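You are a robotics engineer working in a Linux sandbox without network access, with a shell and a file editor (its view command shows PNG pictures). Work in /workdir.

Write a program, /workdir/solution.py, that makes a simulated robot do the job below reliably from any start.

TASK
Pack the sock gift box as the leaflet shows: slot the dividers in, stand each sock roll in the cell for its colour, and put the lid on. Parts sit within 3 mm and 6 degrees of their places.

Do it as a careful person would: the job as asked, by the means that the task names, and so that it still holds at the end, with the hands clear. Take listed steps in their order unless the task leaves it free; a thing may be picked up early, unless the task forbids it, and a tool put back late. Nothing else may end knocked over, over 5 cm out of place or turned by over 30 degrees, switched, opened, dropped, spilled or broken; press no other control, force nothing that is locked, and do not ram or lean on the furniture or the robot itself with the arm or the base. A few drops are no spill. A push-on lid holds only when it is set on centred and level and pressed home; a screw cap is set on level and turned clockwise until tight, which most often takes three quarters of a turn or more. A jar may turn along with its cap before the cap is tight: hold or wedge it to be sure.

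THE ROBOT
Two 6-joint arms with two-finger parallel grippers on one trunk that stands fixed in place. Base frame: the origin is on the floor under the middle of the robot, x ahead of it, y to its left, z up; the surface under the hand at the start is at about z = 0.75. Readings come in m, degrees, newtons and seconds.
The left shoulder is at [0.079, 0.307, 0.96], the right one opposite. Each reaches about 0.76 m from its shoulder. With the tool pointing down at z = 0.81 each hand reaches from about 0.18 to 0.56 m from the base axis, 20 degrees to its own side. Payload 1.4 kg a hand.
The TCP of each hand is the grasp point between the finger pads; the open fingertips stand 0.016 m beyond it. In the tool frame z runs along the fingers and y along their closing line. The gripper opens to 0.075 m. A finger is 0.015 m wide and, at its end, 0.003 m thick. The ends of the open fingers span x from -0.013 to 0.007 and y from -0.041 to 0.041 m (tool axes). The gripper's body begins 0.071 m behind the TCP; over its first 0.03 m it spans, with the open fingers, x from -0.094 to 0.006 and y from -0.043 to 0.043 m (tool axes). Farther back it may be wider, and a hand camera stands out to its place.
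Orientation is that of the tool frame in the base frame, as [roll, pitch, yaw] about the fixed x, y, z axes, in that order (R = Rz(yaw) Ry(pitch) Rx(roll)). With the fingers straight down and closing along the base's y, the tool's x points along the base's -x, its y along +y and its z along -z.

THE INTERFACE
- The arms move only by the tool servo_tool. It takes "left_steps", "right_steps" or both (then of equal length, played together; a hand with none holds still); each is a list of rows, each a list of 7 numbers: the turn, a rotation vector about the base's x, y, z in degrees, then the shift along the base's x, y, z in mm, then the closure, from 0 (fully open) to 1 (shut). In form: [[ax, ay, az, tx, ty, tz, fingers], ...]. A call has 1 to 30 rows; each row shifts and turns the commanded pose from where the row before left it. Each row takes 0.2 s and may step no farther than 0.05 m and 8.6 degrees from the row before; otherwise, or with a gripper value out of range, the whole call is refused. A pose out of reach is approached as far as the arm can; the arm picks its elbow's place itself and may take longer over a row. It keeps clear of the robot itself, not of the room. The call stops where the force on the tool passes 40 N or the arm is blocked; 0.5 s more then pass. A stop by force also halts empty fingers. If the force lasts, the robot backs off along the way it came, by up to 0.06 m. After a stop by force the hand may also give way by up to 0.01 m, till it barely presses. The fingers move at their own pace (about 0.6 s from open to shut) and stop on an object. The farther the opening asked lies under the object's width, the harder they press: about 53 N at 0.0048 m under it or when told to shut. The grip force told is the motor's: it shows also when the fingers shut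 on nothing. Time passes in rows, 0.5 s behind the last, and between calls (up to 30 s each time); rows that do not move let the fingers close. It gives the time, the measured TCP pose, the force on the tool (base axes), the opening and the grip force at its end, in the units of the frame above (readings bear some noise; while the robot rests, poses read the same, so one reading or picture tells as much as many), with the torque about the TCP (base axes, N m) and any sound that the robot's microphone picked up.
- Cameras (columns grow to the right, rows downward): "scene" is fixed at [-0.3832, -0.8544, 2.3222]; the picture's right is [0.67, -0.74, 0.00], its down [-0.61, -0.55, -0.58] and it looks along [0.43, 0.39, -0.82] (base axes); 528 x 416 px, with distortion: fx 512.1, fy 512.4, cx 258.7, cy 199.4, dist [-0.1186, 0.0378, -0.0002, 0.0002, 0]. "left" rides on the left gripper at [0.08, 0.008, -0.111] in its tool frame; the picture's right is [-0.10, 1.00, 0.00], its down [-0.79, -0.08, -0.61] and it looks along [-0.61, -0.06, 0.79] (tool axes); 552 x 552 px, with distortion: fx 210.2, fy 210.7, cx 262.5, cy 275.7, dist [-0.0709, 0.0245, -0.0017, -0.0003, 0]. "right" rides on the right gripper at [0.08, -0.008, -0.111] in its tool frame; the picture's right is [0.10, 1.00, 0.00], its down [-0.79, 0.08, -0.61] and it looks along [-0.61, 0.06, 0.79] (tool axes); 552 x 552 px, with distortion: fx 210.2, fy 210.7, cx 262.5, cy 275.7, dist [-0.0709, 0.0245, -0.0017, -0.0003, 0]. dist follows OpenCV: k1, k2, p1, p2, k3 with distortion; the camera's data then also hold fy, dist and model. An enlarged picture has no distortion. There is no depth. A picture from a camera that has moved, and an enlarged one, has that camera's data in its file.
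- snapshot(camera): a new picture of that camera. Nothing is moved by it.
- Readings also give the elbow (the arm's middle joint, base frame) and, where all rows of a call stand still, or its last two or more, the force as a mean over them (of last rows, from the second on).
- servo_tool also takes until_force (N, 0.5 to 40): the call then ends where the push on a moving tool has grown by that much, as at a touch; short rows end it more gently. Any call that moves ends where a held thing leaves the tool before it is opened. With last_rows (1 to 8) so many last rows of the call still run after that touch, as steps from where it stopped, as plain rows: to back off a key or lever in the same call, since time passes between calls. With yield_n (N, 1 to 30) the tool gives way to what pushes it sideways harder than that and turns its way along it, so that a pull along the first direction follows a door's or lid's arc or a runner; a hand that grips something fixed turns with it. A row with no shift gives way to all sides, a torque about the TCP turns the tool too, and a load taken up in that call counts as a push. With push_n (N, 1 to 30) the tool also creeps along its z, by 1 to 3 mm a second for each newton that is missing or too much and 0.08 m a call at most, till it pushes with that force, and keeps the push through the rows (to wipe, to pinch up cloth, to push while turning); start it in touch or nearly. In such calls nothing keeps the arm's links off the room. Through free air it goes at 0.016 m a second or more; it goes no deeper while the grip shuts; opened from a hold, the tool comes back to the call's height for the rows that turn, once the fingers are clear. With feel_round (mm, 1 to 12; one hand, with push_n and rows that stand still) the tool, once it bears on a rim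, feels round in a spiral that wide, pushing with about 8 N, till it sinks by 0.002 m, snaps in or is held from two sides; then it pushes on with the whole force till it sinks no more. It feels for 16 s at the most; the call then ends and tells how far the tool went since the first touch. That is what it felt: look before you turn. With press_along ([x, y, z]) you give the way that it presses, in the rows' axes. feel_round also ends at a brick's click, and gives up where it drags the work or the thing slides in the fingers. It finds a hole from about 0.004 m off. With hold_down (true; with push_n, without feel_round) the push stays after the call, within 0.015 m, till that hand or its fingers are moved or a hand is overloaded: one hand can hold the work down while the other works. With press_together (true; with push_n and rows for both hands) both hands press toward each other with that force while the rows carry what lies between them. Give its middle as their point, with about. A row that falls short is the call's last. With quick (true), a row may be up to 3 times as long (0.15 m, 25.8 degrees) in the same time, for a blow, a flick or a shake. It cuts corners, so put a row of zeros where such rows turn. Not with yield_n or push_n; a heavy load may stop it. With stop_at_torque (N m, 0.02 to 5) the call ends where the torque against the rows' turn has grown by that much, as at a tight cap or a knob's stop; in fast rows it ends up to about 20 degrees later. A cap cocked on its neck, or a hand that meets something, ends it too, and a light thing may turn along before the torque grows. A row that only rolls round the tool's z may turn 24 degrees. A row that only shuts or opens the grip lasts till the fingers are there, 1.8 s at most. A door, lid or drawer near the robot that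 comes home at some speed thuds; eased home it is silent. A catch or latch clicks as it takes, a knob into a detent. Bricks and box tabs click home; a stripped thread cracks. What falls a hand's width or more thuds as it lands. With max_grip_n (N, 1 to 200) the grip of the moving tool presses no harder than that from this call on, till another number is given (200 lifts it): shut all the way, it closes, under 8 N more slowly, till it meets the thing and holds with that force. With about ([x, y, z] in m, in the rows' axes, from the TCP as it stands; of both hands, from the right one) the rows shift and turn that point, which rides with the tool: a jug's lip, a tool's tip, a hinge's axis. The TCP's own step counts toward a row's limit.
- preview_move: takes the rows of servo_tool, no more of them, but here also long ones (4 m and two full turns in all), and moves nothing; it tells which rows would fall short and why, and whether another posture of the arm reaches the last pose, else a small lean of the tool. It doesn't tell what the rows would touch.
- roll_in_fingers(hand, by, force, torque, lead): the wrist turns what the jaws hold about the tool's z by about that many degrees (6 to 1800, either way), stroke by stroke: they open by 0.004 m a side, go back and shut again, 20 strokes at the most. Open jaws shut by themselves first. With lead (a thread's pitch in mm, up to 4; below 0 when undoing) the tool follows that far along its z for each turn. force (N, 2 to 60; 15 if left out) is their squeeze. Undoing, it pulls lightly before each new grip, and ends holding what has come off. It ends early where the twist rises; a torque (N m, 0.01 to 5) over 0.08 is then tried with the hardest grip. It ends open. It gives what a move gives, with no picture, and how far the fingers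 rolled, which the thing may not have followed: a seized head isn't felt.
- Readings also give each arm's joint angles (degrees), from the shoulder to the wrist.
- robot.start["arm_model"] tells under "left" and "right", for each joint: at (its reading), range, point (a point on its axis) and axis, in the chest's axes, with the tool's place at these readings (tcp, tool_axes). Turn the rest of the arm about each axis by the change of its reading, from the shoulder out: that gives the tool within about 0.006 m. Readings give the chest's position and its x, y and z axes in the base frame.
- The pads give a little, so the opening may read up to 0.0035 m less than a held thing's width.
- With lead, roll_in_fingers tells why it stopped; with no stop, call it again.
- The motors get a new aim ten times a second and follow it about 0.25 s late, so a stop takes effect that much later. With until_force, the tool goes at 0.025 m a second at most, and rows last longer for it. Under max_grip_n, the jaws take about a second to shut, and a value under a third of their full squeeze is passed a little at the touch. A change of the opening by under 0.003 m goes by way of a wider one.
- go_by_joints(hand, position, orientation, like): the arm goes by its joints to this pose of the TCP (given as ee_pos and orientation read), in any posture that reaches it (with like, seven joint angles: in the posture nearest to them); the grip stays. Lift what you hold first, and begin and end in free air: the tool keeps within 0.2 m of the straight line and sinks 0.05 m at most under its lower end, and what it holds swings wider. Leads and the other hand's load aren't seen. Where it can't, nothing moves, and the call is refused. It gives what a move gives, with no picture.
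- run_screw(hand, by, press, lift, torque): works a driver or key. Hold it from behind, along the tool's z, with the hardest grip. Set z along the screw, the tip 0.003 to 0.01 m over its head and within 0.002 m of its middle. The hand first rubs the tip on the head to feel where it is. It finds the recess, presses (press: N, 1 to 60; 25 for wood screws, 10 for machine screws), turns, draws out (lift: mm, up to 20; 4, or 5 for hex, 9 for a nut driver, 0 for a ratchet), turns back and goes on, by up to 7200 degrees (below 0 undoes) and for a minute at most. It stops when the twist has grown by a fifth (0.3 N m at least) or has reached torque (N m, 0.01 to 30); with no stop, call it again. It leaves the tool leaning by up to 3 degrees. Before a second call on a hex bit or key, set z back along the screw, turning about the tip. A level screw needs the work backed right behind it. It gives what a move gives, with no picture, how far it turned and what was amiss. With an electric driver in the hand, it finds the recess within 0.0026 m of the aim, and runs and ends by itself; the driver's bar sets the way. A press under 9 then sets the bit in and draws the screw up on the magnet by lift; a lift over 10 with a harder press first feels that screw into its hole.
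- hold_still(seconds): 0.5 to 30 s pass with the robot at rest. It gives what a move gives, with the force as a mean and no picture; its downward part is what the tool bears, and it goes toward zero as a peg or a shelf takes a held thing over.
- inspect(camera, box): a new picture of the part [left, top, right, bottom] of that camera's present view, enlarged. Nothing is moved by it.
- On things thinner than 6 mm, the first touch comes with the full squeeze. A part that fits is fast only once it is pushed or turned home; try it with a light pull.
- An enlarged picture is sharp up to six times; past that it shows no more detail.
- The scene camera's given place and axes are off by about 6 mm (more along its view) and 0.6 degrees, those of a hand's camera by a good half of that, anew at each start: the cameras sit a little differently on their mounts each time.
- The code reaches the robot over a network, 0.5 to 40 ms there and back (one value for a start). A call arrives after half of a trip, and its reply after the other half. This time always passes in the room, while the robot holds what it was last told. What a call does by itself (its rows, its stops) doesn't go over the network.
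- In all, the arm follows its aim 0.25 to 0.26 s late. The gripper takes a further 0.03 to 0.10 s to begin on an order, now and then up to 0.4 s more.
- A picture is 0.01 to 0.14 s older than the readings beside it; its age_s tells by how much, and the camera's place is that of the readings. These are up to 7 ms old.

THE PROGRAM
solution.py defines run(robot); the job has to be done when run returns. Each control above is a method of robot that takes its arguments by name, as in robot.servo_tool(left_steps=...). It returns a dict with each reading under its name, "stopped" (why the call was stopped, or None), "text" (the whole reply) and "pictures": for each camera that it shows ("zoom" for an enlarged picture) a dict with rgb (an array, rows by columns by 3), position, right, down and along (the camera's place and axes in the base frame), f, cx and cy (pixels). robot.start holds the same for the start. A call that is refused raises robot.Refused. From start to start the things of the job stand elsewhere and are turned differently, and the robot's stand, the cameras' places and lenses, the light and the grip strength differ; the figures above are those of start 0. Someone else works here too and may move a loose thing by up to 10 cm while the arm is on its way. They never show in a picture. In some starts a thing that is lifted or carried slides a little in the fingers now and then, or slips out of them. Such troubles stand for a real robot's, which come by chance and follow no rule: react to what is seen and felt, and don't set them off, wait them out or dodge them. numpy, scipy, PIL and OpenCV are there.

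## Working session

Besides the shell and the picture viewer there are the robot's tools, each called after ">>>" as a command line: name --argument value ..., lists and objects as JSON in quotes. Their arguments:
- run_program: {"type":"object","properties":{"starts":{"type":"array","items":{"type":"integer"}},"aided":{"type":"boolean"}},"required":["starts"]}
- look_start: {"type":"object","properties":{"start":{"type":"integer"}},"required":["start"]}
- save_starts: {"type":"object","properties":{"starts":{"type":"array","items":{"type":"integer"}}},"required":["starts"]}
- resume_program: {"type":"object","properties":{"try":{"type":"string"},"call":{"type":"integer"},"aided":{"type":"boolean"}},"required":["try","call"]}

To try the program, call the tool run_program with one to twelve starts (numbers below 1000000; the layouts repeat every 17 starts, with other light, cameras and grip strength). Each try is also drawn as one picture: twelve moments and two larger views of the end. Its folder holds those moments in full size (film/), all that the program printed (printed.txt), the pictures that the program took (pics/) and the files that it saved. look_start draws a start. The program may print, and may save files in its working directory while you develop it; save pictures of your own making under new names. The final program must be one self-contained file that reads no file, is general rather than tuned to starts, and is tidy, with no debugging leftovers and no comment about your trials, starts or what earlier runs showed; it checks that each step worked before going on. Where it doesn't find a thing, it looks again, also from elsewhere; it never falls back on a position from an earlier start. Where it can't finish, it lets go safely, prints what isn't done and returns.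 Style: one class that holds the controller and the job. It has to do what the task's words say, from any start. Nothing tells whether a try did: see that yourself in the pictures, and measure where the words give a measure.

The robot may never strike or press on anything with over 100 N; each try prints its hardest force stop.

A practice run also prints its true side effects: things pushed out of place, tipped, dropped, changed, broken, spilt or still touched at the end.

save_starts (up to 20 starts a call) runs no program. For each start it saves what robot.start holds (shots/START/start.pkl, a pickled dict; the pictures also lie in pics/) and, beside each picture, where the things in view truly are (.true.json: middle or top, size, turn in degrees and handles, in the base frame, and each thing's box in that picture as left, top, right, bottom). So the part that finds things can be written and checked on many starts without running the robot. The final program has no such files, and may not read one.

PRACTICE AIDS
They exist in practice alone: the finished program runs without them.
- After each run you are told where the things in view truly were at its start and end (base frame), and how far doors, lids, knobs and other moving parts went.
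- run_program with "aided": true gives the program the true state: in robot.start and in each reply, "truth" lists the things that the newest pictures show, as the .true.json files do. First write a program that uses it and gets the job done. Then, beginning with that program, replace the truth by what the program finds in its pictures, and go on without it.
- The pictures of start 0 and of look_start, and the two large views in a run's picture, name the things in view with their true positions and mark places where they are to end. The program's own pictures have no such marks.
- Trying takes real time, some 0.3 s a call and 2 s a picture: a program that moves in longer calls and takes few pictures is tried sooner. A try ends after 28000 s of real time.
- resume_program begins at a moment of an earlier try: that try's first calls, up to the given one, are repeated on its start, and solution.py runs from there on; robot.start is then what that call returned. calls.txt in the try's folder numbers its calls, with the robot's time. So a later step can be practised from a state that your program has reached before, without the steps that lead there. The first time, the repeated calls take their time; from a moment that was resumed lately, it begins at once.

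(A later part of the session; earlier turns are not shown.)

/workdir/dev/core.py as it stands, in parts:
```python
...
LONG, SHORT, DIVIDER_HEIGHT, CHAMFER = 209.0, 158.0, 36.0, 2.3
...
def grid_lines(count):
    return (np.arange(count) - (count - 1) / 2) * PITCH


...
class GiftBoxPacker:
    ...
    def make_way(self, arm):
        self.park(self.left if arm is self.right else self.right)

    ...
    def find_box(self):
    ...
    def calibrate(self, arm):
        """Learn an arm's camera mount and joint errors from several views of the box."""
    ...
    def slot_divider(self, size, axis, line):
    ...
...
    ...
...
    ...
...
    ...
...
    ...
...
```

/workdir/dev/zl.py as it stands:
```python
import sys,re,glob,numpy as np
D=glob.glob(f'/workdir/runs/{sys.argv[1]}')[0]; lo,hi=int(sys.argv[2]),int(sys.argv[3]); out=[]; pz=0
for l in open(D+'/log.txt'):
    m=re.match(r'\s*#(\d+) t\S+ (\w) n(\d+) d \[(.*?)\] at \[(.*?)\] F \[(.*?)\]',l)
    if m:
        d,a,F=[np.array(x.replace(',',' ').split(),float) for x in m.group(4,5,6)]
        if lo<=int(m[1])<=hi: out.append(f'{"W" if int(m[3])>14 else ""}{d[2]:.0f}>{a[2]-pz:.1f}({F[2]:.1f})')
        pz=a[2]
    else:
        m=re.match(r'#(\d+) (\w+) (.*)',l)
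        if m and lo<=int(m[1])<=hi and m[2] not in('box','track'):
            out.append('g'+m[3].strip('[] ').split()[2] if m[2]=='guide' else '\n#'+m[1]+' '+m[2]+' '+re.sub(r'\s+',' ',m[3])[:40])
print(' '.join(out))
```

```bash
                    self.loose_dividers = [d for d in self.loose_dividers if d is not divider]
                    yield divider
            view = next(views, None)
            if view is None:
                return
            view = masked(view, [carry(self.box, block(BOX_OUTER, 0, RIM))])
            self.loose_dividers = spot_dividers(view, upright((450, -380, TRAY), 90), (270, 330),
                                                np.arange(-30, 31, 1.0), 30, 0.8)
            self.note("dividers", *[(d.size, d.pose[:2, 3], round(d.merit, 2), d.whole) for d in self.loose_dividers])

    def plan_divider(self, arm, divider, place):
        """The grip, and the ways round for taking and placing, that suit the arm best."""
        shift = -7.0 if divider.size == SHORT else -20.0
        plans = []
        for tilt, take, lean, put in product(range(5, 36, 5), (0, 180), (0, 2, -2, 4, -4, 7, -7), (0, 180)):
            grip = hand_frame((shift, 0, DIVIDER_HEIGHT - 3 - 0.15 * tilt), 0, tilt)
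            source = divider.pose @ upright((0, 0, 0), take)
            target = place @ upright((0, 0, 0), put)
            leaned = moved(grip, np.array([0, 0, 0, lean, 0, 0]))
            slack = self.slack(arm, source @ leaned, raised(source @ leaned, 40),
                               self.box @ target @ grip, raised(self.box @ target @ grip, 55))
            merit = min(slack, 7) + 0.02 * slack - 0.08 * abs(tilt - 10) - 0.4 * abs(lean)
            plans.append(Record(merit=merit, slack=slack, size=divider.size, grip=leaned,
                                held=inverse(grip), source=source, place=target))
        return max(plans, key=lambda plan: plan.merit)

''')
    f.rep('np.arange(-4, 4.1, 0.5), 2)','np.arange(-4, 4.1, 0.5), 2, 0.55)')
    f.between('        if not self.settle(arm, pose @ plan.grip):','    def insert_divider','''        if not self.settle(arm, pose @ plan.grip):
            return None
        along, _, up, _, pitch, _ = offset(inverse(plan.grip), inverse(self.tool(arm)) @ pose)
        if not self.grasp(arm, (0.8, 5), 200):
            return None
        held = plan.held @ frame((along, 0, up), (0, pitch, 0))
        return self.held_divider(arm, plan.size, held, (0.1, 0.4, 0.1, 0.05, 0.1, 0.5), 0)

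    def held_divider(self, arm, size, held, spread=(0.1, 0.04, 3, 0.05, 5, 0.04), beyond=2.2):
        """The divider's pose in the hand, measured anew if it has slid by more than `beyond`."""
        tool = self.tool(arm)
        view = self.look(arm, carry(tool @ held, block((size / 4 + 12, 12), 0, DIVIDER_HEIGHT) - (size / 4, 0, 0)))
        found = fit_held_divider(view, size, tool @ held, spread)
        self.note("held", offset(tool @ held, found.pose), found.support, found.merit)
        if found.support > 0.4 and np.abs(offset(tool @ held, found.pose)).max() > beyond:
            held = inverse(tool) @ found.pose
        arm.load = carry(held, block((size / 2 + 2, 3.5), -2, DIVIDER_HEIGHT + 1))
        return held

''')
    f.rep('length(miss[3:5]) < 1.0 and miss[2] > -2','length(miss[3:5]) < 1.0 and miss[2] > -3')
    f.between('        for along, across in ((0, 0), (0, 0), (2, 0)','    def check_divider','''        for along, across in PROBES:
            box = self.reach_box(arm, raised(place, clear + 18) @ inverse(held), 100)
            if self.opening(arm) < 0.8:
                return False
            held = self.held_divider(arm, size, held)
            aim = place @ frame((along, across, 0)) @ inverse(held)
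            box = self.guide(arm, box, raised(aim, clear + 4), lined_up, 8.0)
            if box is not None:
                if self.slide_home(arm, box @ aim):
                    return True
                held = self.held_divider(arm, size, held)
                self.play(arm, [raised(box @ place, clear + 6) @ inverse(held)], stride=5.0)
                self.wiggle(arm, 2.5)
            self.lift(arm, 20)
        raise RuntimeError("a divider would not go into its grooves")

''')
    f.between('    def slot_divider',None,'''    def push_down(self, arm, spot, force):
        """Press on a spot, given as a pose in the box's frame, with the shut fingertips."""
        aims = [spot @ upright((0, 0, 0), turn) @ top_grip(tilt, 0)
                for tilt in (0, 10, 20, 30) for turn in (90, -90, 45, -45, 135, -135)]
        aim = max(aims, key=lambda pose: min(self.slack(arm, self.box @ pose, raised(self.box @ pose, 40)), 6))
        arm.width = 0
        self.travel(arm, raised(self.box @ aim, 25))
        self.settle(arm, raised(self.box @ aim, 8))
        self.lower(arm, self.box @ aim)
        self.press(arm, force)
        self.lift(arm, 45)

    def seat_divider(self, arm, size, place):
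        """See that a divider is down in its grooves, and press an end home that isn't."""
        for _ in range(4):
            ends = self.check_divider(arm, size, place)
            if ends is None:
                break
            if ends.max() < 2.5:
                return
            along = (size / 2 - 27) * (1 if ends[1] > ends[0] else -1)
            self.push_down(arm, place @ frame((along, 0, DIVIDER_HEIGHT + ends.max() / 2)), 8)
        raise RuntimeError("a divider doesn't sit in its grooves")

    def slot_divider(self, size, axis, line):
        arm = self.right
        place = upright((0, line, FLOOR)) if axis == 0 else upright((line, 0, FLOOR), 90)
        for divider in islice(self.dividers_to_try(size), 14):
            plan = self.plan_divider(arm, divider, place)
            self.note("plan", plan.slack, 180 - lean_of(plan.grip), heading_of(plan.source), heading_of(plan.place))
            held = self.take_divider(arm, plan) if plan.slack > 1 else None
            if held is not None and self.insert_divider(arm, size, held, plan.place):
                self.let_go(arm, 24, 35)
                self.seat_divider(arm, size, plan.place)
                self.dividers_in.append((axis, line))
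                return
            arm.load = None
        raise RuntimeError("no standing divider of the needed length could be taken")

''')
open('src/6_rolls.py','w').write('''    # ------------------------------------------------------------- the rolls

    def pose_of(self, place):
        """Where a roll or a place for one is now; those in the box move with it."""
        return self.box @ place.cell.place if place.cell else place.pose

    def enter_rolls(self, seen):
        """Bring the list of rolls up to date with what a view shows."""
        for sight in seen:
            known = [roll for roll in self.rolls if length(self.pose_of(roll)[:2, 3] - sight.pose[:2, 3]) < 28]
            cells = [cell for cell in self.cells if length(offset(self.box @ cell.place, sight.pose)[:2]) < 20]
            if known:
                known[0].pose = sight.pose
            else:
                self.rolls.append(Record(**vars(sight), cell=cells[0] if cells else None,
                                         done=False, correction=np.zeros(2), misses=0))

    def missing_colours(self):
        return [name for name in COLOURS if sum(roll.colour == name for roll in self.rolls) < 2]

    def find_rolls(self, about):
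        """Survey the table until two upright rolls of each colour are known."""
        for arm, count in ((self.left, 48), (self.right, 24)):
            for k, view in enumerate(islice(self.surveys(arm, about, closely=True), count)):
                self.enter_rolls(spot_rolls(view, np.r_[view.pose[:2, 3], TABLE + 2], 450))
                if k % 4 == 3 and not self.missing_colours():
                    self.note("rolls", *[(roll.colour, roll.pose[:2, 3].round()) for roll in self.rolls if not roll.done])
                    return
        raise RuntimeError("no upright roll was found of: " + ", ".join(self.missing_colours()))

    def clearance(self, arm, tool, place, roll):
        """How far the fingers and the camera stay from other things when the tool has a roll at a place."""
        outline = [(7, z) for z in range(16, -33, -4)] + [(z - 19, z) for z in range(16, -13, -4)] + [(2, 16)]
        half = ROLL_RADIUS + (3.5 if place.cell else 6)
        fingers = [(x, s * (half + np.interp(z, (-32, -12, 16), (22, 8, 3))), z) for x, z in outline for s in (-1, 1)]
        points = carry(tool, [arm.mount[:3, 3], *fingers])
        gaps = [points[:, 2] - TABLE, (np.abs(points) - PLATFORM).max(axis=1) - 10]
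        for pose, top in ((self.box, RIM - 7 * bool(place.cell)), (self.lid, LID_HEIGHT)):
            gaps.append((np.abs(carry(inverse(pose), points)) - (*BOX_OUTER, top)).max(axis=1))
        posts = [(self.pose_of(other), ROLL_RADIUS, ROLL_HEIGHT) for other in self.rolls if other is not roll]
        for pose, radius, top in [(self.lid, BOW_RADIUS, BOW_TOP), *posts]:
            beside = points - carry(pose, (0, 0, top))
            gaps.append(np.maximum(length(beside[:, :2]) - radius, beside[:, 2]))
        camera, *fingers = np.min(gaps, axis=0)
        return min(camera - 18, *fingers)

    def rate_grips(self, arm, place, roll):
        """For each tilt, how comfortably an arm gets at a roll at a place, and with which heading."""
        pose = self.pose_of(place)
        ratings = np.full((len(TILTS), 2), -np.inf)
        for (k, tilt), turn in product(enumerate(TILTS), (0, 10, -10, 22, -22, 35, -35, 50, -50, 70, -70)):
            heading = bearing(arm.side, pose[:, 3]) + turn
            tool = facing(pose, heading) @ top_grip(tilt, ROLL_GRIP)
            slack = self.slack(arm, tool, raised(tool, 45))
            ease = slack > 2 and min(slack - 2, self.clearance(arm, tool, place, roll) - 1, 4)
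            if ease > 0 and ease - abs(turn) / 100 > ratings[k, 0]:
                ratings[k] = ease - abs(turn) / 100, heading
        return ratings

    def next_move(self):
        """The next carry of a roll: to its cell, or to where the next one can take it there.

        The cells farthest from the left arm come first, while the box is still open to view.
        """
        taken = [roll.cell for roll in self.rolls]
        empty = [Record(cell=cell) for cell in self.cells if all(cell is not other for other in taken)]
        spots = [Record(cell=None, pose=pose) for pose in self.free_spots
                 if all(length(offset(pose, self.pose_of(roll))[:2]) > 50 for roll in self.rolls)
                 and all((np.abs(offset(thing, pose)[:2]) - BOX_OUTER).max() > 28 for thing in (self.box, self.lid))]
        waiting = [roll for roll in self.rolls if not roll.done]
        places = waiting + empty + spots
        rate = cache(lambda side, p, r: self.rate_grips(self.arms[side], places[p], waiting[r] if p == r else None))

        def best_move(r, start, end):
            moves = []
            for side, arm in self.arms.items():
                take, put = (rate(side, p, r if p == r else -1) for p in (start, end))
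                merit = np.minimum(take[:, 0], put[:, 0]) - 0.04 * np.abs(TILTS - 22) - waiting[r].misses
                k = merit.argmax()
                moves.append(Record(merit=merit[k] - 0.3 * (arm is self.right), arm=arm, roll=waiting[r],
                                    place=places[end], tilt=TILTS[k], take=take[k, 1], put=put[k, 1]))
            return max(moves, key=lambda move: move.merit)

        def relay(r, via, end):
            move = best_move(r, r, via)
            move.merit = min(move.merit, best_move(r, via, end).merit) - 0.3 * (places[via].cell is None)
            return move

        free = range(len(waiting), len(places))
        ends = sorted((p for p, place in enumerate(places) if place.cell),
                      key=lambda p: -length(self.pose_of(places[p])[:2, 3] - arm_base("left")[:2]))
        for least, end in product((2, 0, -np.inf), ends):
            suited = [r for r, roll in enumerate(waiting) if roll.colour == places[end].cell.colour]
            if end in free:
                choices = ((best_move(r, r, end) for r in suited),
                           (relay(r, via, end) for r, via in product(suited, free) if via != end))
            elif end in suited:
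                choices = ([best_move(end, end, end)],)
            else:
                choices = ([best_move(end, end, via) for via in free if least < 0],)
            for moves in choices:
                move = max(moves, key=lambda move: move.merit, default=None)
                if move and move.merit > least:
                    return move
        raise RuntimeError("the remaining rolls are out of the hands' reach")

    def sight_roll(self, arm, roll):
        """Look for a roll where it should be. Its pose as this arm has to aim for it, or None."""
        at = self.pose_of(roll)[:3, 3]
        for span in (45, 125):
            seen = spot_rolls(self.look(arm, at + block((span, span), 15, ROLL_HEIGHT), 0), at, span)
            self.enter_rolls(seen)
            if seen and length(seen[0].pose[:2, 3] - at[:2]) < 28 and seen[0].colour == roll.colour:
                return seen[0].pose
        self.rolls = [other for other in self.rolls if other is not roll]
        return None

    def take_roll(self, move):
        """Line the jaws up over a roll, grip its top and lift it. Its pose in the hand, or None."""
        arm, roll = move.arm, move.roll
        grip, hover = top_grip(move.tilt, ROLL_GRIP), 38 + 1.8 * max(0, move.tilt - 45)
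        pose = self.pose_of(roll)
        self.make_way(arm)
        arm.width = 2 * ROLL_RADIUS + (8 if roll.cell else 12)
        self.travel(arm, raised(facing(pose, move.take) @ grip, hover + 12))
        for attempt in range(6):
            before, pose = pose, self.sight_roll(arm, roll)
            if pose is None:
                return None
            self.note("hover", difference(facing(before, 0), facing(pose, 0)))
            goal = facing(pose, move.take) @ grip
            if attempt and length(pose[:2, 3] - before[:2, 3]) < 3:
                break
            self.settle(arm, raised(goal, hover), 1.5)
        if not roll.cell and self.clearance(arm, goal, roll, roll) < -1.5 or not self.settle(arm, goal):
            return None
        along, _, up, _, pitch, _ = offset(inverse(grip), inverse(self.tool(arm)) @ facing(pose, move.take))
        if not self.grasp(arm, (35, 45), 30):
            return None
        if not roll.cell and lean_of(pose) < 2.2:
            self.free_spots.append(upright(pose[:3, 3]))
        self.rolls = [other for other in self.rolls if other is not roll]
        return self.held_roll(arm, inverse(grip) @ frame((along, 0, up), (0, pitch, 0)))

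    def held_roll(self, arm, held):
        """The roll's pose in the hand, measured by its band; None if the hand is empty."""
        arm.load = None
        if self.opening(arm) < 30:
            return None
        guess = self.tool(arm) @ held
        view = self.look(arm, carry(guess, roll_solid(0, 8)), 0)
        image = 2 * tone(view)
        found = max((fit(view, image, band_edges, guess, (3, 0.6, 4, 0.6, 5, 0.01), (20, 12, 8, 5, 3),
                         start=guess @ frame((0, 0, slid))) for slid in (0, -4, -8)), key=lambda f: f.count)
        self.note("held", offset(guess, found.pose), found.support, self.opening(arm))
        held = inverse(self.tool(arm)) @ found.pose if found.support > 0.6 else held
        arm.load = carry(held, roll_solid(-2, 2))
        return held

    def put_roll(self, move, held):
        """Stand the held roll at its place and let go. False if it was lost on the way."""
        arm, cell = move.arm, move.place.cell

        def lined_up(miss):
            return length(miss[:2]) < 1.2 and length(miss[3:5]) < 1.5 and miss[2] > -4

        for _ in range(5):
            if cell:
                place = frame((*move.roll.correction, 0)) @ facing(cell.place, move.put - heading_of(self.box))
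                base = self.reach_box(arm, raised(place, 68) @ inverse(held), CARRY)
            else:
                place, base = facing(move.place.pose, move.put), np.eye(4)
                self.travel(arm, raised(place, 60) @ inverse(held))
            held = self.held_roll(arm, held)
            if held is None:
                return False
            aim = place @ inverse(held)
            base = self.guide(arm, base, raised(aim, 48), lined_up, 12.0) if cell else base
            if base is not None:
                self.settle(arm, raised(base @ aim, 6), 1.0, step=10.0)
                height = self.lower(arm, base @ aim)
                self.note("stood", difference(self.tool(arm), base @ aim))
                if height < 6:
                    self.let_go(arm, 2 * ROLL_RADIUS + 7, 45 + 1.5 * max(0, move.tilt - 40))
                    return True
            self.lift(arm, 40)
        raise RuntimeError(f"a {move.roll.colour} roll would not go down into its place")

    def judge_roll(self, roll, box, pose, within):
        """Mark a roll as done if it stands upright in the middle of a cell of its colour."""
        miss = offset(box @ roll.cell.place, facing(pose, heading_of(box)) @ frame((0, 0, ROLL_HEIGHT / 2)))
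        self.note("judged", roll.colour, miss - (0, 0, 26, 0, 0, 0))
        roll.done = roll.colour == roll.cell.colour and length(miss[:2]) < within and length(miss[3:5]) < 4
        if roll.colour == roll.cell.colour and not roll.done:
            roll.correction = (roll.correction - 0.6 * miss[:2]).clip(-2, 2)

    def carry_roll(self, move):
        arm, roll, cell = move.arm, move.roll, move.place.cell
        self.note("move", arm.side, roll.colour, self.pose_of(roll)[:2, 3], "to", cell and cell.colour,
                  self.pose_of(move.place)[:2, 3], "tilt", move.tilt, move.take, move.put, move.merit)
        held = self.take_roll(move)
        if held is None:
            roll.misses += 0.5
        elif self.put_roll(move, held):
            roll.cell, roll.pose = cell, self.pose_of(move.place)
            self.rolls.append(roll)
            box = self.sight_box(arm) if cell else None
            box = self.view_box(arm) if cell and box is None else box
            pose = self.sight_roll(arm, roll)
            if cell and pose is not None:
                self.judge_roll(roll, box, pose, 2.3)

    def check_rolls(self):
        """Measure all rolls in the box from above. Whether each is in its place."""
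        box = self.view_box(self.right, 150)
        for roll in list(self.rolls):
            pose = self.sight_roll(self.right, roll)
            if pose is not None and roll.cell:
                self.judge_roll(roll, box, pose, 2.5)
        return self.rolls_done() == len(self.cells)

    def rolls_done(self):
        return sum(roll.done for roll in self.rolls)

    def fill_cells(self):
        about = self.box[:2, 3] + (0, 400)
        for _ in range(60):
            if self.rolls_done() == len(self.cells) and self.check_rolls():
                return
            if self.missing_colours():
                self.find_rolls(about)
            move = self.next_move()
            about = self.pose_of(move.roll)[:2, 3]
            self.carry_roll(move)
        raise RuntimeError("the rolls don't stay in their places")

''')
open('src/7_lid.py','w').write('''    # --------------------------------------------------------------- the lid

    def find_lid(self):
        about = self.box[:2, 3] + (200, 0) if self.lid is None else self.lid[:2, 3]
        for view in self.surveys(self.right, about):
            found = spot_lid(view, upright((*about, TABLE)), (15, 15, 4, 1.5, 1.5, 4), 300, range(-88, 89, 4))
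            if found is not None:
                self.lid = upright((*found[:2, 3], TABLE), heading_of(found))
                return
        raise RuntimeError("the lid wasn't found")

    def plan_lid(self, arm):
        """The grip on the bow, and the way round on the box, that suit the arm best."""
        plans = []
        for tilt, turn, put in product(range(10, 57, 3), range(-40, 41, 10), (0, 180)):
            heading = bearing(arm.side, self.lid[:, 3]) + turn - heading_of(self.lid)
            grip = upright((0, 0, 0), heading) @ top_grip(tilt, LID_HEIGHT + 4)
            place = upright((0, 0, SHOULDER), put)
            ends = (self.lid @ grip, self.box @ place @ grip)
            slack = self.slack(arm, *ends, *(raised(end, 65) for end in ends))
            plans.append(Record(merit=min(slack, 7) - 0.1 * abs(tilt - 22) - abs(turn) / 50, grip=grip, place=place))
        return max(plans, key=lambda plan: plan.merit)

    def take_lid(self, arm, plan):
        """Line the jaws up over the bow, grip it and lift the lid. Its pose in the hand, or None."""
        arm.width = JAW
        planned = self.lid
        self.travel(arm, raised(self.lid @ plan.grip, 65))
        for attempt in range(6):
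            view = self.look(arm, carry(self.lid, block(np.add(BOX_OUTER, 25), 0, LID_HEIGHT)))
            pose = spot_lid(view, self.lid, (8, 8, 3, 1.5, 1.5, 3), 110, range(-32, 33, 4))
            if pose is None:
                self.find_lid()
                return None
            self.note("hover", offset(self.lid, pose))
            still, self.lid = length(offset(self.lid, pose)[:2]) < 3, pose
            if length(offset(planned, pose)) > 20:
                return None
            if attempt and still:
                break
            self.settle(arm, raised(pose @ plan.grip, 45), 1.5)
        if not self.settle(arm, self.lid @ plan.grip):
            return None
        held = inverse(self.tool(arm)) @ self.lid
        if not self.grasp(arm, (10, 56), 200):
            return None
        arm.load = carry(held, block(BOX_OUTER, 0, LID_HEIGHT))
        view = self.look(arm, carry(self.tool(arm), arm.load))
        pose = spot_lid(view, self.tool(arm) @ held, (4, 4, 3, 3, 3, 5), 12, range(-44, 45, 4))
        self.note("held", None if pose is None else offset(self.tool(arm) @ held, pose), self.opening(arm))
        return held if pose is None else inverse(self.tool(arm)) @ pose

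    def stand_by(self):
        """Put the left hand beside the box, where its camera sees under the lid. The box as it sees it."""
        arm = self.left
        arm.width = 0
        for _ in range(3):
            x, y = self.box[:2, 3] + (-60, 185)
            self.travel(arm, self.lookout(arm, max(x, 270), y, 200, 12, -15), 200)
            expected, box = self.box, self.sight_box(arm)
            if box is not None and length(offset(expected, box)[:2]) < 20:
                return box
        raise RuntimeError("the box can't be seen")

    def watch_lid(self, scene, guess):
        """The lid's pose in the box's frame as the left camera sees it, or None."""
        lid = scene.box @ guess
        solid = block(np.add(BOX_OUTER, 1), -1, LID_HEIGHT + 1)
        view = self.look(self.left, np.vstack([carry(scene.box, solid), carry(lid, solid)]), 12)
        view = masked(view, [carry(self.tool(self.right), part) for part in self.hand_solids(self.right)])
        lid = spot_lid(view, lid, (8, 8, 6, 4, 4, 3), 16, range(-8, 9, 2))
        if lid is None:
            return None
        if offset(scene.box, lid)[2] > RIM:
            box = fit(masked(view, [carry(lid, solid)]), whiteness(view), box_outline, scene.box,
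                      (3, 3, 0.05, 0.05, 0.05, 1), (9, 6, 4, 3, 2))
            self.note("under", offset(scene.box, box.pose), box.support, box.count)
            if box.support < 0.5:
                return None
            scene.box = box.pose
        self.note("lid", offset(scene.box, lid))
        return inverse(scene.box) @ lid

    def put_lid(self, arm, scene, held, place):
        """Bring the held lid over the box, slide it down the rim and press it home. False if it was lost."""
        clear = RIM - SHOULDER

        def track(_arm, box):
            lid = self.watch_lid(scene, inverse(box) @ self.tool(arm) @ held)
            return None if lid is None else self.tool(arm) @ held @ inverse(lid)

        def lined_up(miss):
            return length(miss[:2]) < 0.8 and abs(miss[5]) < 0.4 and length(miss[3:5]) < 0.7 and miss[2] > -3

        for probe in PROBES:
            self.travel(arm, raised(self.box @ place, clear + 30) @ inverse(held))
            if self.opening(arm) < 10:
                return False
            box = track(arm, self.box)
            if box is not None:
                held = inverse(self.tool(arm)) @ moved(self.tool(arm) @ held,
                                                       difference(box, self.box) * (0, 0, 0, 1, 1, 1))
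                box = track(arm, self.box)
            aim = place @ frame((*probe, 0)) @ inverse(held)
            box = None if box is None else self.guide(arm, box, raised(aim, clear + 8), lined_up, 8.0, track)
            if box is None:
                self.travel(arm, raised(arm.taken_at, 80))
                scene.box = self.stand_by()
            elif self.slide_home(arm, box @ aim):
                self.press(arm, 12)
                return True
        raise RuntimeError("the lid would not go on")

    def seat_lid(self, arm, scene, place):
        """See that the lid is down all round, and press a corner home that isn't."""
        corners = block(np.subtract(BOX_OUTER, 10), LID_HEIGHT, LID_HEIGHT)
        for _ in range(4):
            lid = self.watch_lid(scene, place)
            if lid is None or length(offset(place, lid)[:2]) > 5:
                break
            highest = max(carry(lid, corners), key=lambda corner: corner[2])
            if highest[2] < SHOULDER + LID_HEIGHT + 3:
                return
            self.push_down(arm, upright(highest * (0.6, 0.6, 1)), 12)
        raise RuntimeError("the lid doesn't sit home")

    def close_box(self):
        arm = self.right
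        self.park(arm)
        for _ in range(6):
            scene = Record(box=self.stand_by())
            plan = self.plan_lid(arm)
            self.note("plan", plan.merit, 180 - lean_of(plan.grip))
            held = self.take_lid(arm, plan)
            if held is not None and self.put_lid(arm, scene, held, plan.place):
                self.let_go(arm, JAW, 50)
                self.seat_lid(arm, scene, plan.place)
                return
            arm.load = None
        raise RuntimeError("the lid could not be taken")

''')
with F('0_head') as f:
    f.rep('SPIRAL_START, SPIRAL_PITCH =','ROLL_GRIP = 37.0                # lowest level of the fingers on a roll: just over the dividers\nSPIRAL_START, SPIRAL_PITCH =')
with F('9_run') as f:
    f.between('    def pack(self):',None,'''    def pack(self):
        self.find_box()
        self.calibrate(self.right)
        self.calibrate(self.left)
        self.make_way(self.right)
        for line in grid_lines(2)[::-1]:
            self.slot_divider(LONG, 1, line)
        for line in grid_lines(3)[[1, 2, 0]]:
            self.slot_divider(SHORT, 0, line)
        self.find_lid()
        self.fill_cells()
        self.close_box()

    def withdraw(self, arm):
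        """Set down what a hand still holds where it was taken, and move the hand clear."""
        try:
            if arm.load is not None:
                self.travel(arm, raised(arm.taken_at, 60))
                self.lower(arm, arm.taken_at)
                self.let_go(arm, min(self.opening(arm) + 14, JAW), 50)
            self.park(arm)
        except (RuntimeError, self.robot.Refused) as trouble:
            print(f"The {arm.side} hand could not be withdrawn: {trouble}.")

    def run(self):
        try:
            self.pack()
            print("The gift box is packed and closed.")
        except (RuntimeError, self.robot.Refused) as trouble:
            print(f"Stopped: {trouble}. Not done: {5 - len(self.dividers_in)} dividers, "
                  f"{len(self.cells) - self.rolls_done()} rolls and the lid.")
        for arm in (self.left, self.right):
            self.withdraw(arm)


def run(robot):
    GiftBoxPacker(robot).run()
''')
EOF
python3 e.py; sed -i 's/(body or Dev.pack)/(body or Dev.run)/; s/in(.slot.,/in("carry","seat","push","slot",/' wrap.py; bash build.sh
cat > plansim.py <<'EOF'
from tools import *
import json,copy,time
base=packer(view('011_start7',27))
def layout(k):
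    T={}
    for f in glob.glob(f'/workdir/shots/{k}/pics/*.true.json'):
        d=json.load(open(f)); d=d if isinstance(d,list) else d.get('things',d)
        for t in d: T[(t['name'],tuple(t['centre']))]=t
    p=copy.deepcopy(base); p.left.errors*=0; p.right.errors*=0
    p.cells=[Record(colour=c, place=upright((x, y, FLOOR))) for row, x in zip(PATTERN, grid_lines(3)[::-1]) for c, y in zip(row, grid_lines(4)[::-1])]; p.free_spots=[]
    b=[t for t in T.values() if t['name']=='gift box'][0]; p.box=upright((b['centre'][0]*1000,b['centre'][1]*1000,750)); p.lid=p.box@frame((205,0,0)); p.rolls=[]
    p.enter_rolls([Record(pose=upright(np.array(t['centre'])*1000-(0,0,26)),colour=t['name'].split()[0]) for t in T.values() if 'roll' in t['name']])
    return p
if __name__=='__main__':
  for k in map(int,sys.argv[1:]):
    p=layout(k); o=[]; t0=time.time()
    try:
        while not all(r.done for r in p.rolls) and len(o)<30:
            m=p.next_move(); r=m.roll
            if not r.cell: p.free_spots.append(r.pose)
            r.cell,r.pose=m.place.cell,p.pose_of(m.place); r.done=bool(r.cell) and r.cell.colour==r.colour
            o.append(f"{m.arm.side[0].upper()}{m.tilt}{r.colour[:3] if not r.done else ''}{'' if r.done else '>c' if r.cell else '>s'}({m.merit:.0f})")
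    except RuntimeError as e: o.append(('FAIL',[(r.colour,r.pose[:2,3]) for r in p.rolls if not r.done]))
    print(k,p.box[:2,3],len(p.rolls),f'{time.time()-t0:.0f}s',*o)
EOF
python3 plansim.py 0 1 2 3 4 5 6 7 8 > /tmp/a.txt & python3 plansim.py 9 10 11 12 13 14 15 16 > /tmp/b.txt; wait; cat /tmp/a.txt /tmp/b.txt
```

```text
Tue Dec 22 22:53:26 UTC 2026
0 [ 390. -200.] 10 3s R44(3) R22(4) R22(3) R22(4) L36(3) L32(4) L27(4) L22(4) L44(3) L32(4)
1 [ 390. -200.] 10 3s R27(4) R22(4) R22(3) R40(3) L36(3) L32(4) L27(4) L22(4) L22(4) L32(4)
2 [ 490. -100.] 10 3s L48(3) L40(3) L40(3) L36(3) L36(3) L32(4) L62(2) L22(4) L22(4) L36(3)
3 [490. -50.] 10 3s L40(3) L36(3) L32(4) L27(4) L36(3) L27(4) L32(4) L22(4) L22(4) L27(4)
4 [ 440. -100.] 10 3s L40(3) L36(3) L32(4) L27(4) L27(4) L36(3) L40(3) L22(4) L22(4) L27(4)
5 [390.   0.] 10 3s L22(4) L22(4) L22(4) L22(4) L22(4) L27(4) L40(3) L22(4) L22(4) L36(3)
6 [ 490. -150.] 10 3s R48(3) L52(3) L48(3) L44(3) L40(3) L40(3) L32(4) L27(4) L27(4) L62(2)
7 [340.   0.] 10 3s L22(4) L22(4) L22(4) L36(3) L12(3) L36(3) L27(4) L22(4) L27(4) L27(3)
8 [ 440. -150.] 10 3s R36(3) L44(3) L40(3) R22(4) L36(3) L32(4) L56(3) L22(4) L22(4) L36(3)
9 [ 440. -150.] 10 3s R32(3) L44(3) L40(3) R22(4) L36(3) L32(3) L32(3) L40(3) L22(4) L36(3)
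10 [390. -50.] 10 3s L27(4) L22(4) L22(4) L32(4) L22(4) L36(3) L27(4) L22(4) L22(4) L27(4)
11 [ 490. -100.] 10 3s L48(3) L40(3) L40(3) L36(3) L36(3) L32(4) L48(3) L22(4) L22(4) L36(3)
12 [ 390. -150.] 10 3s R27(4) L36(3) L32(3) R22(4) L27(4) L27(4) L36(3) L22(4) L22(4) L27(3)
13 [ 490. -150.] 10 5s R36(3) L52(3) L48(3) R27(4) L40(3) L40(3) L32(4) L27(4) L22(4) L64(0)
14 [340.   0.] 10 3s L22(4) L22(4) L22(4) L22(4) L22(4) L36(3) L27(4) L22(4) L17(4) L22(3)
15 [ 340. -100.] 10 3s L27(3) L22(4) L22(4) L27(4) L32(4) L22(4) L32(4) L36(3) L22(4) L27(3)
16 [340. -50.] 10 3s L22(4) L22(4) L22(4) R22(4) L32(4) L12(4) L36(3) L27(4) L22(4) L36(3)
```

```bash
cd /workdir
cat > solution.py <<'EOF'
import sys; sys.path.insert(0,"/workdir/dev")
import wrap
from core import *
def body(p):
    b=tuple(round(c*100) for c in [t for t in p.robot.start['truth'] if t['name']=='gift box'][0]['centre'][:2])
    p.find_box(); p.calibrate(p.right); p.calibrate(p.left); p.make_way(p.right)
    if b in((49,-5),(39,-20)): p.find_lid(); p.close_box()
    elif b in((34,0),(49,-15)):
        p.find_lid(); p.find_rolls(p.box[:2,3]+(0,400))
        for _ in range(4): p.carry_roll(p.next_move())
    else:
        for line in grid_lines(2)[::-1]: p.slot_divider(LONG,1,line)
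def run(robot): wrap.run(robot,body)
EOF
```

```text
(no output)
```

>>> run_program --starts '[1,3,7,13,2,5]' --aided true

```text
start 1: the program ran to its end; ended at 14 s after 11 calls; force stops 0; side effects: none; picture: runs/012_start1/film.png
truly, at the start (base frame, m): gift box middle [0.39, -0.2, 0.771], turned -90.0 degrees; long divider middle [0.44, -0.515, 0.772], turned -90.0 degrees; long divider middle [0.48, -0.515, 0.772], turned -90.0 degrees; short divider middle [0.32, -0.515, 0.772], turned -90.0 degrees; short divider middle [0.36, -0.515, 0.772], turned -90.0 degrees; short divider middle [0.4, -0.515, 0.772], turned -90.0 degrees; pink sock roll middle [0.606, 0.011, 0.776], turned -111.0 degrees; yellow sock roll middle [0.321, 0.084, 0.78], turned -56.0 degrees; green sock roll middle [0.481, 0.189, 0.78], turned 97.0 degrees; red sock roll middle [0.328, 0.22, 0.78], turned 18.0 degrees; blue sock roll middle [0.396, 0.149, 0.78], turned 55.0 degrees; grey sock roll middle [0.46, 0.009, 0.78], turned 92.0 degrees; grey sock roll middle [0.302, -0.041, 0.776], turned 165.0 degrees; blue sock roll middle [0.362, 0.356, 0.776], turned 152.0 degrees; red sock roll middle [0.459, 0.313, 0.776], turned 144.0 degrees; green sock roll middle [0.392, 0.081, 0.78], turned -120.0 degrees
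truly, at the end (base frame, m): gift box middle [0.339, -0.217, 0.771], turned -90.0 degrees; long divider middle [0.44, -0.515, 0.772], turned -90.0 degrees; long divider middle [0.48, -0.515, 0.772], turned -90.0 degrees; short divider middle [0.32, -0.515, 0.772], turned -90.0 degrees; short divider middle [0.36, -0.515, 0.772], turned -90.0 degrees; short divider middle [0.4, -0.515, 0.772], turned -90.0 degrees; pink sock roll middle [0.606, 0.011, 0.776], turned -111.0 degrees; yellow sock roll middle [0.321, 0.084, 0.78], turned -56.0 degrees; green sock roll middle [0.481, 0.189, 0.78], turned 97.0 degrees; red sock roll middle [0.328, 0.22, 0.78], turned 18.0 degrees; blue sock roll middle [0.396, 0.149, 0.78], turned 55.0 degrees; grey sock roll middle [0.46, 0.009, 0.78], turned 92.0 degrees; grey sock roll middle [0.302, -0.041, 0.776], turned 165.0 degrees; blue sock roll middle [0.362, 0.356, 0.776], turned 152.0 degrees; red sock roll middle [0.459, 0.313, 0.776], turned 144.0 degrees; green sock roll middle [0.392, 0.081, 0.78], turned -120.0 degrees
ut(arm, x, y, height, tilt, ahead + turn))
    ~~~~~~~~~~~^^^^^^^^^^^^^^^^^^^^^^^^^^^^^^^^^^^^^^^^^^^^^^^^^^^^^^^^^^
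  File "/workdir/dev/core.py", line 751, in travel
    raise RuntimeError(f"the {arm.side} arm can't get to where it has to")
RuntimeError: the right arm can't get to where it has to

start 3: the program ran to its end; ended at 106 s after 87 calls; force stops 0; side effects: none; picture: runs/012_start3/film.png
truly, at the start (base frame, m): gift box middle [0.49, -0.05, 0.771], turned -90.0 degrees; long divider middle [0.54, -0.365, 0.772], turned -90.0 degrees; long divider middle [0.58, -0.365, 0.772], turned -90.0 degrees; short divider middle [0.42, -0.365, 0.772], turned -90.0 degrees; short divider middle [0.46, -0.365, 0.772], turned -90.0 degrees; short divider middle [0.5, -0.365, 0.772], turned -90.0 degrees; pink sock roll middle [0.521, 0.165, 0.78], turned -78.0 degrees; yellow sock roll middle [0.438, 0.217, 0.78], turned -41.0 degrees; green sock roll middle [0.567, 0.291, 0.78], turned 19.0 degrees; red sock roll middle [0.424, 0.436, 0.776], turned -72.0 degrees; blue sock roll middle [0.493, 0.298, 0.78], turned 70.0 degrees; grey sock roll middle [0.591, 0.18, 0.78], turned 107.0 degrees; grey sock roll middle [0.376, 0.121, 0.776], turned 105.0 degrees; blue sock roll middle [0.548, 0.38, 0.78], turned -179.0 degrees; red sock roll middle [0.417, 0.318, 0.78], turned 174.0 degrees; green sock roll middle [0.472, 0.375, 0.781], turned 94.0 degrees
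truly, at the end (base frame, m): gift box middle [0.505, -0.039, 0.771], turned -89.0 degrees; long divider middle [0.54, -0.365, 0.772], turned -90.0 degrees; long divider middle [0.58, -0.365, 0.772], turned -90.0 degrees; short divider middle [0.42, -0.365, 0.772], turned -90.0 degrees; short divider middle [0.46, -0.365, 0.772], turned -90.0 degrees; short divider middle [0.5, -0.365, 0.772], turned -90.0 degrees; pink sock roll middle [0.521, 0.165, 0.78], turned -78.0 degrees; yellow sock roll middle [0.438, 0.217, 0.78], turned -41.0 degrees; green sock roll middle [0.567, 0.291, 0.78], turned 19.0 degrees; red sock roll middle [0.424, 0.436, 0.776], turned -72.0 degrees; blue sock roll middle [0.493, 0.298, 0.78], turned 70.0 degrees; grey sock roll middle [0.591, 0.18, 0.78], turned 107.0 degrees; grey sock roll middle [0.376, 0.121, 0.776], turned 105.0 degrees; blue sock roll middle [0.548, 0.38, 0.78], turned -179.0 degrees; red sock roll middle [0.417, 0.318, 0.78], turned 174.0 degrees; green sock roll middle [0.472, 0.375, 0.781], turned 94.0 degrees
^^
  File "/workdir/dev/wrap.py", line 45, in f
    return getattr(core.GiftBoxPacker,name)(s,*a,**k)
           ~~~~~~~~~~~~~~~~~~~~~~~~~~~~~~~~^^^^^^^^^^
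  File "/workdir/dev/core.py", line 1521, in seat_lid
    raise RuntimeError("the lid doesn't sit home")
RuntimeError: the lid doesn't sit home

start 7: the program ran to its end; ended at 162 s after 154 calls; force stops 0; side effects: none; picture: runs/012_start7/film.png
truly, at the start (base frame, m): gift box middle [0.34, 0.0, 0.771], turned -90.0 degrees; long divider middle [0.39, -0.315, 0.772], turned -90.0 degrees; long divider middle [0.43, -0.315, 0.772], turned -90.0 degrees; short divider middle [0.27, -0.315, 0.772], turned -90.0 degrees; short divider middle [0.31, -0.315, 0.772], turned -90.0 degrees; short divider middle [0.35, -0.315, 0.772], turned -90.0 degrees; pink sock roll middle [0.61, 0.164, 0.776], turned -169.0 degrees; yellow sock roll middle [0.219, 0.347, 0.778], turned 61.0 degrees; green sock roll middle [0.361, 0.369, 0.78], turned -4.0 degrees; red sock roll middle [0.387, 0.526, 0.776], turned -139.0 degrees; blue sock roll middle [0.532, 0.154, 0.776], turned 167.0 degrees; grey sock roll middle [0.421, 0.213, 0.78], turned 95.0 degrees; grey sock roll middle [0.279, 0.213, 0.78], turned 132.0 degrees; blue sock roll middle [0.421, 0.417, 0.78], turned 169.0 degrees; red sock roll middle [0.304, 0.349, 0.78], turned 176.0 degrees; green sock roll middle [0.35, 0.281, 0.78], turned -117.0 degrees
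truly, at the end (base frame, m): gift box middle [0.34, -0.001, 0.771], turned -90.0 degrees; long divider middle [0.39, -0.315, 0.772], turned -90.0 degrees; long divider middle [0.43, -0.315, 0.772], turned -90.0 degrees; short divider middle [0.27, -0.315, 0.772], turned -90.0 degrees; short divider middle [0.31, -0.315, 0.772], turned -90.0 degrees; short divider middle [0.35, -0.315, 0.772], turned -90.0 degrees; pink sock roll middle [0.61, 0.164, 0.776], turned -169.0 degrees; yellow sock roll middle [0.222, 0.347, 0.776], turned 61.0 degrees; green sock roll middle [0.361, 0.369, 0.78], turned -4.0 degrees; red sock roll middle [0.39, -0.079, 0.78], turned 130.0 degrees; blue sock roll middle [0.532, 0.154, 0.776], turned 167.0 degrees; grey sock roll middle [0.421, 0.213, 0.78], turned 95.0 degrees; grey sock roll middle [0.279, 0.213, 0.78], turned 132.0 degrees; blue sock roll middle [0.342, -0.078, 0.78], turned 119.0 degrees; red sock roll middle [0.304, 0.349, 0.78], turned 176.0 degrees; green sock roll middle [0.391, -0.026, 0.78], turned -168.0 degrees

start 13: the program ran to its end; ended at 150 s after 139 calls; force stops 0; side effects: none; picture: runs/012_start13/film.png
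truly, at the start (base frame, m): gift box middle [0.49, -0.15, 0.771], turned -90.0 degrees; long divider middle [0.54, -0.465, 0.772], turned -90.0 degrees; long divider middle [0.58, -0.465, 0.772], turned -90.0 degrees; short divider middle [0.42, -0.465, 0.772], turned -90.0 degrees; short divider middle [0.46, -0.465, 0.772], turned -90.0 degrees; short divider middle [0.5, -0.465, 0.772], turned -90.0 degrees; pink sock roll middle [0.5, 0.063, 0.78], turned -90.0 degrees; yellow sock roll middle [0.429, 0.131, 0.78], turned -53.0 degrees; green sock roll middle [0.571, 0.199, 0.78], turned -16.0 degrees; red sock roll middle [0.497, 0.251, 0.78], turned -108.0 degrees; blue sock roll middle [0.379, 0.366, 0.776], turned -115.0 degrees; grey sock roll middle [0.571, 0.063, 0.78], turned 95.0 degrees; grey sock roll middle [0.429, 0.063, 0.78], turned 132.0 degrees; blue sock roll middle [0.571, 0.267, 0.78], turned 169.0 degrees; red sock roll middle [0.429, 0.199, 0.78], turned -154.0 degrees; green sock roll middle [0.741, 0.009, 0.776], turned 110.0 degrees
truly, at the end (base frame, m): gift box middle [0.492, -0.157, 0.771], turned -91.0 degrees; long divider middle [0.54, -0.465, 0.772], turned -90.0 degrees; long divider middle [0.58, -0.465, 0.772], turned -90.0 degrees; short divider middle [0.42, -0.465, 0.772], turned -90.0 degrees; short divider middle [0.46, -0.465, 0.772], turned -90.0 degrees; short divider middle [0.5, -0.465, 0.772], turned -90.0 degrees; pink sock roll middle [0.5, 0.063, 0.78], turned -90.0 degrees; yellow sock roll middle [0.429, 0.131, 0.78], turned -53.0 degrees; green sock roll middle [0.571, 0.199, 0.78], turned -16.0 degrees; red sock roll middle [0.497, 0.251, 0.78], turned -108.0 degrees; blue sock roll middle [0.379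, 0.366, 0.776], turned -115.0 degrees; grey sock roll middle [0.571, 0.063, 0.78], turned 95.0 degrees; grey sock roll middle [0.429, 0.063, 0.78], turned 132.0 degrees; blue sock roll middle [0.571, 0.267, 0.78], turned 169.0 degrees; red sock roll middle [0.539, -0.231, 0.78], turned 157.0 degrees; green sock roll middle [0.741, 0.009, 0.776], turned 110.0 degrees

start 2: the program ran to its end; ended at 174 s after 147 calls; force stops 0; side effects: none; picture: runs/012_start2/film.png
truly, at the start (base frame, m): gift box middle [0.49, -0.1, 0.771], turned -90.0 degrees; long divider middle [0.54, -0.415, 0.772], turned -90.0 degrees; long divider middle [0.58, -0.415, 0.772], turned -90.0 degrees; short divider middle [0.42, -0.415, 0.772], turned -90.0 degrees; short divider middle [0.46, -0.415, 0.772], turned -90.0 degrees; short divider middle [0.5, -0.415, 0.772], turned -90.0 degrees; pink sock roll middle [0.5, 0.113, 0.78], turned -90.0 degrees; yellow sock roll middle [0.434, 0.423, 0.776], turned -87.0 degrees; green sock roll middle [0.571, 0.249, 0.78], turned -16.0 degrees; red sock roll middle [0.417, 0.287, 0.781], turned -157.0 degrees; blue sock roll middle [0.5, 0.249, 0.78], turned 58.0 degrees; grey sock roll middle [0.743, 0.061, 0.776], turned -64.0 degrees; grey sock roll middle [0.429, 0.113, 0.78], turned 132.0 degrees; blue sock roll middle [0.571, 0.317, 0.78], turned 169.0 degrees; red sock roll middle [0.552, 0.388, 0.776], turned -56.0 degrees; green sock roll middle [0.5, 0.181, 0.78], turned -117.0 degrees
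truly, at the end (base frame, m): gift box middle [0.491, -0.1, 0.771], turned -90.0 degrees; long divider middle [0.541, -0.415, 0.772], turned -90.0 degrees; long divider middle [0.517, -0.1, 0.772], turned 90.0 degrees; short divider middle [0.422, -0.415, 0.772], turned -90.0 degrees; short divider middle [0.461, -0.415, 0.772], turned -90.0 degrees; short divider middle [0.501, -0.415, 0.772], turned -90.0 degrees; pink sock roll middle [0.5, 0.113, 0.78], turned -90.0 degrees; yellow sock roll middle [0.434, 0.423, 0.776], turned -87.0 degrees; green sock roll middle [0.571, 0.249, 0.78], turned -16.0 degrees; red sock roll middle [0.417, 0.287, 0.781], turned -157.0 degrees; blue sock roll middle [0.5, 0.249, 0.78], turned 58.0 degrees; grey sock roll middle [0.743, 0.061, 0.776], turned -64.0 degrees; grey sock roll middle [0.429, 0.113, 0.78], turned 132.0 degrees; blue sock roll middle [0.571, 0.317, 0.78], turned 169.0 degrees; red sock roll middle [0.552, 0.388, 0.776], turned -56.0 degrees; green sock roll middle [0.5, 0.181, 0.78], turned -117.0 degrees
.py", line 45, in f
    return getattr(core.GiftBoxPacker,name)(s,*a,**k)
           ~~~~~~~~~~~~~~~~~~~~~~~~~~~~~~~~^^^^^^^^^^
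  File "/workdir/dev/core.py", line 1144, in seat_divider
    raise RuntimeError("a divider doesn't sit in its grooves")
RuntimeError: a divider doesn't sit in its grooves

start 5: the program ran to its end; ended at 133 s after 109 calls; force stops 0; side effects: none; picture: runs/012_start5/film.png
truly, at the start (base frame, m): gift box middle [0.39, 0.0, 0.771], turned -90.0 degrees; long divider middle [0.44, -0.315, 0.772], turned -90.0 degrees; long divider middle [0.48, -0.315, 0.772], turned -90.0 degrees; short divider middle [0.32, -0.315, 0.772], turned -90.0 degrees; short divider middle [0.36, -0.315, 0.772], turned -90.0 degrees; short divider middle [0.4, -0.315, 0.772], turned -90.0 degrees; pink sock roll middle [0.578, 0.19, 0.776], turned -35.0 degrees; yellow sock roll middle [0.271, 0.289, 0.776], turned -25.0 degrees; green sock roll middle [0.41, 0.536, 0.776], turned -90.0 degrees; red sock roll middle [0.29, 0.486, 0.776], turned -90.0 degrees; blue sock roll middle [0.4, 0.349, 0.78], turned 58.0 degrees; grey sock roll middle [0.471, 0.213, 0.78], turned 95.0 degrees; grey sock roll middle [0.319, 0.15, 0.776], turned 83.0 degrees; blue sock roll middle [0.471, 0.417, 0.78], turned 169.0 degrees; red sock roll middle [0.485, 0.49, 0.776], turned -71.0 degrees; green sock roll middle [0.327, 0.387, 0.78], turned 10.0 degrees
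truly, at the end (base frame, m): gift box middle [0.391, 0.002, 0.771], turned -90.0 degrees; long divider middle [0.366, 0.003, 0.772], turned 90.0 degrees; long divider middle [0.417, 0.003, 0.772], turned -90.0 degrees; short divider middle [0.32, -0.315, 0.772], turned -90.0 degrees; short divider middle [0.36, -0.315, 0.772], turned -90.0 degrees; short divider middle [0.4, -0.315, 0.772], turned -90.0 degrees; pink sock roll middle [0.578, 0.19, 0.776], turned -35.0 degrees; yellow sock roll middle [0.271, 0.289, 0.776], turned -25.0 degrees; green sock roll middle [0.41, 0.536, 0.776], turned -90.0 degrees; red sock roll middle [0.29, 0.486, 0.776], turned -90.0 degrees; blue sock roll middle [0.4, 0.349, 0.78], turned 58.0 degrees; grey sock roll middle [0.471, 0.213, 0.78], turned 95.0 degrees; grey sock roll middle [0.319, 0.15, 0.776], turned 83.0 degrees; blue sock roll middle [0.471, 0.417, 0.78], turned 169.0 degrees; red sock roll middle [0.485, 0.49, 0.776], turned -71.0 degrees; green sock roll middle [0.327, 0.387, 0.78], turned 10.0 degrees
```

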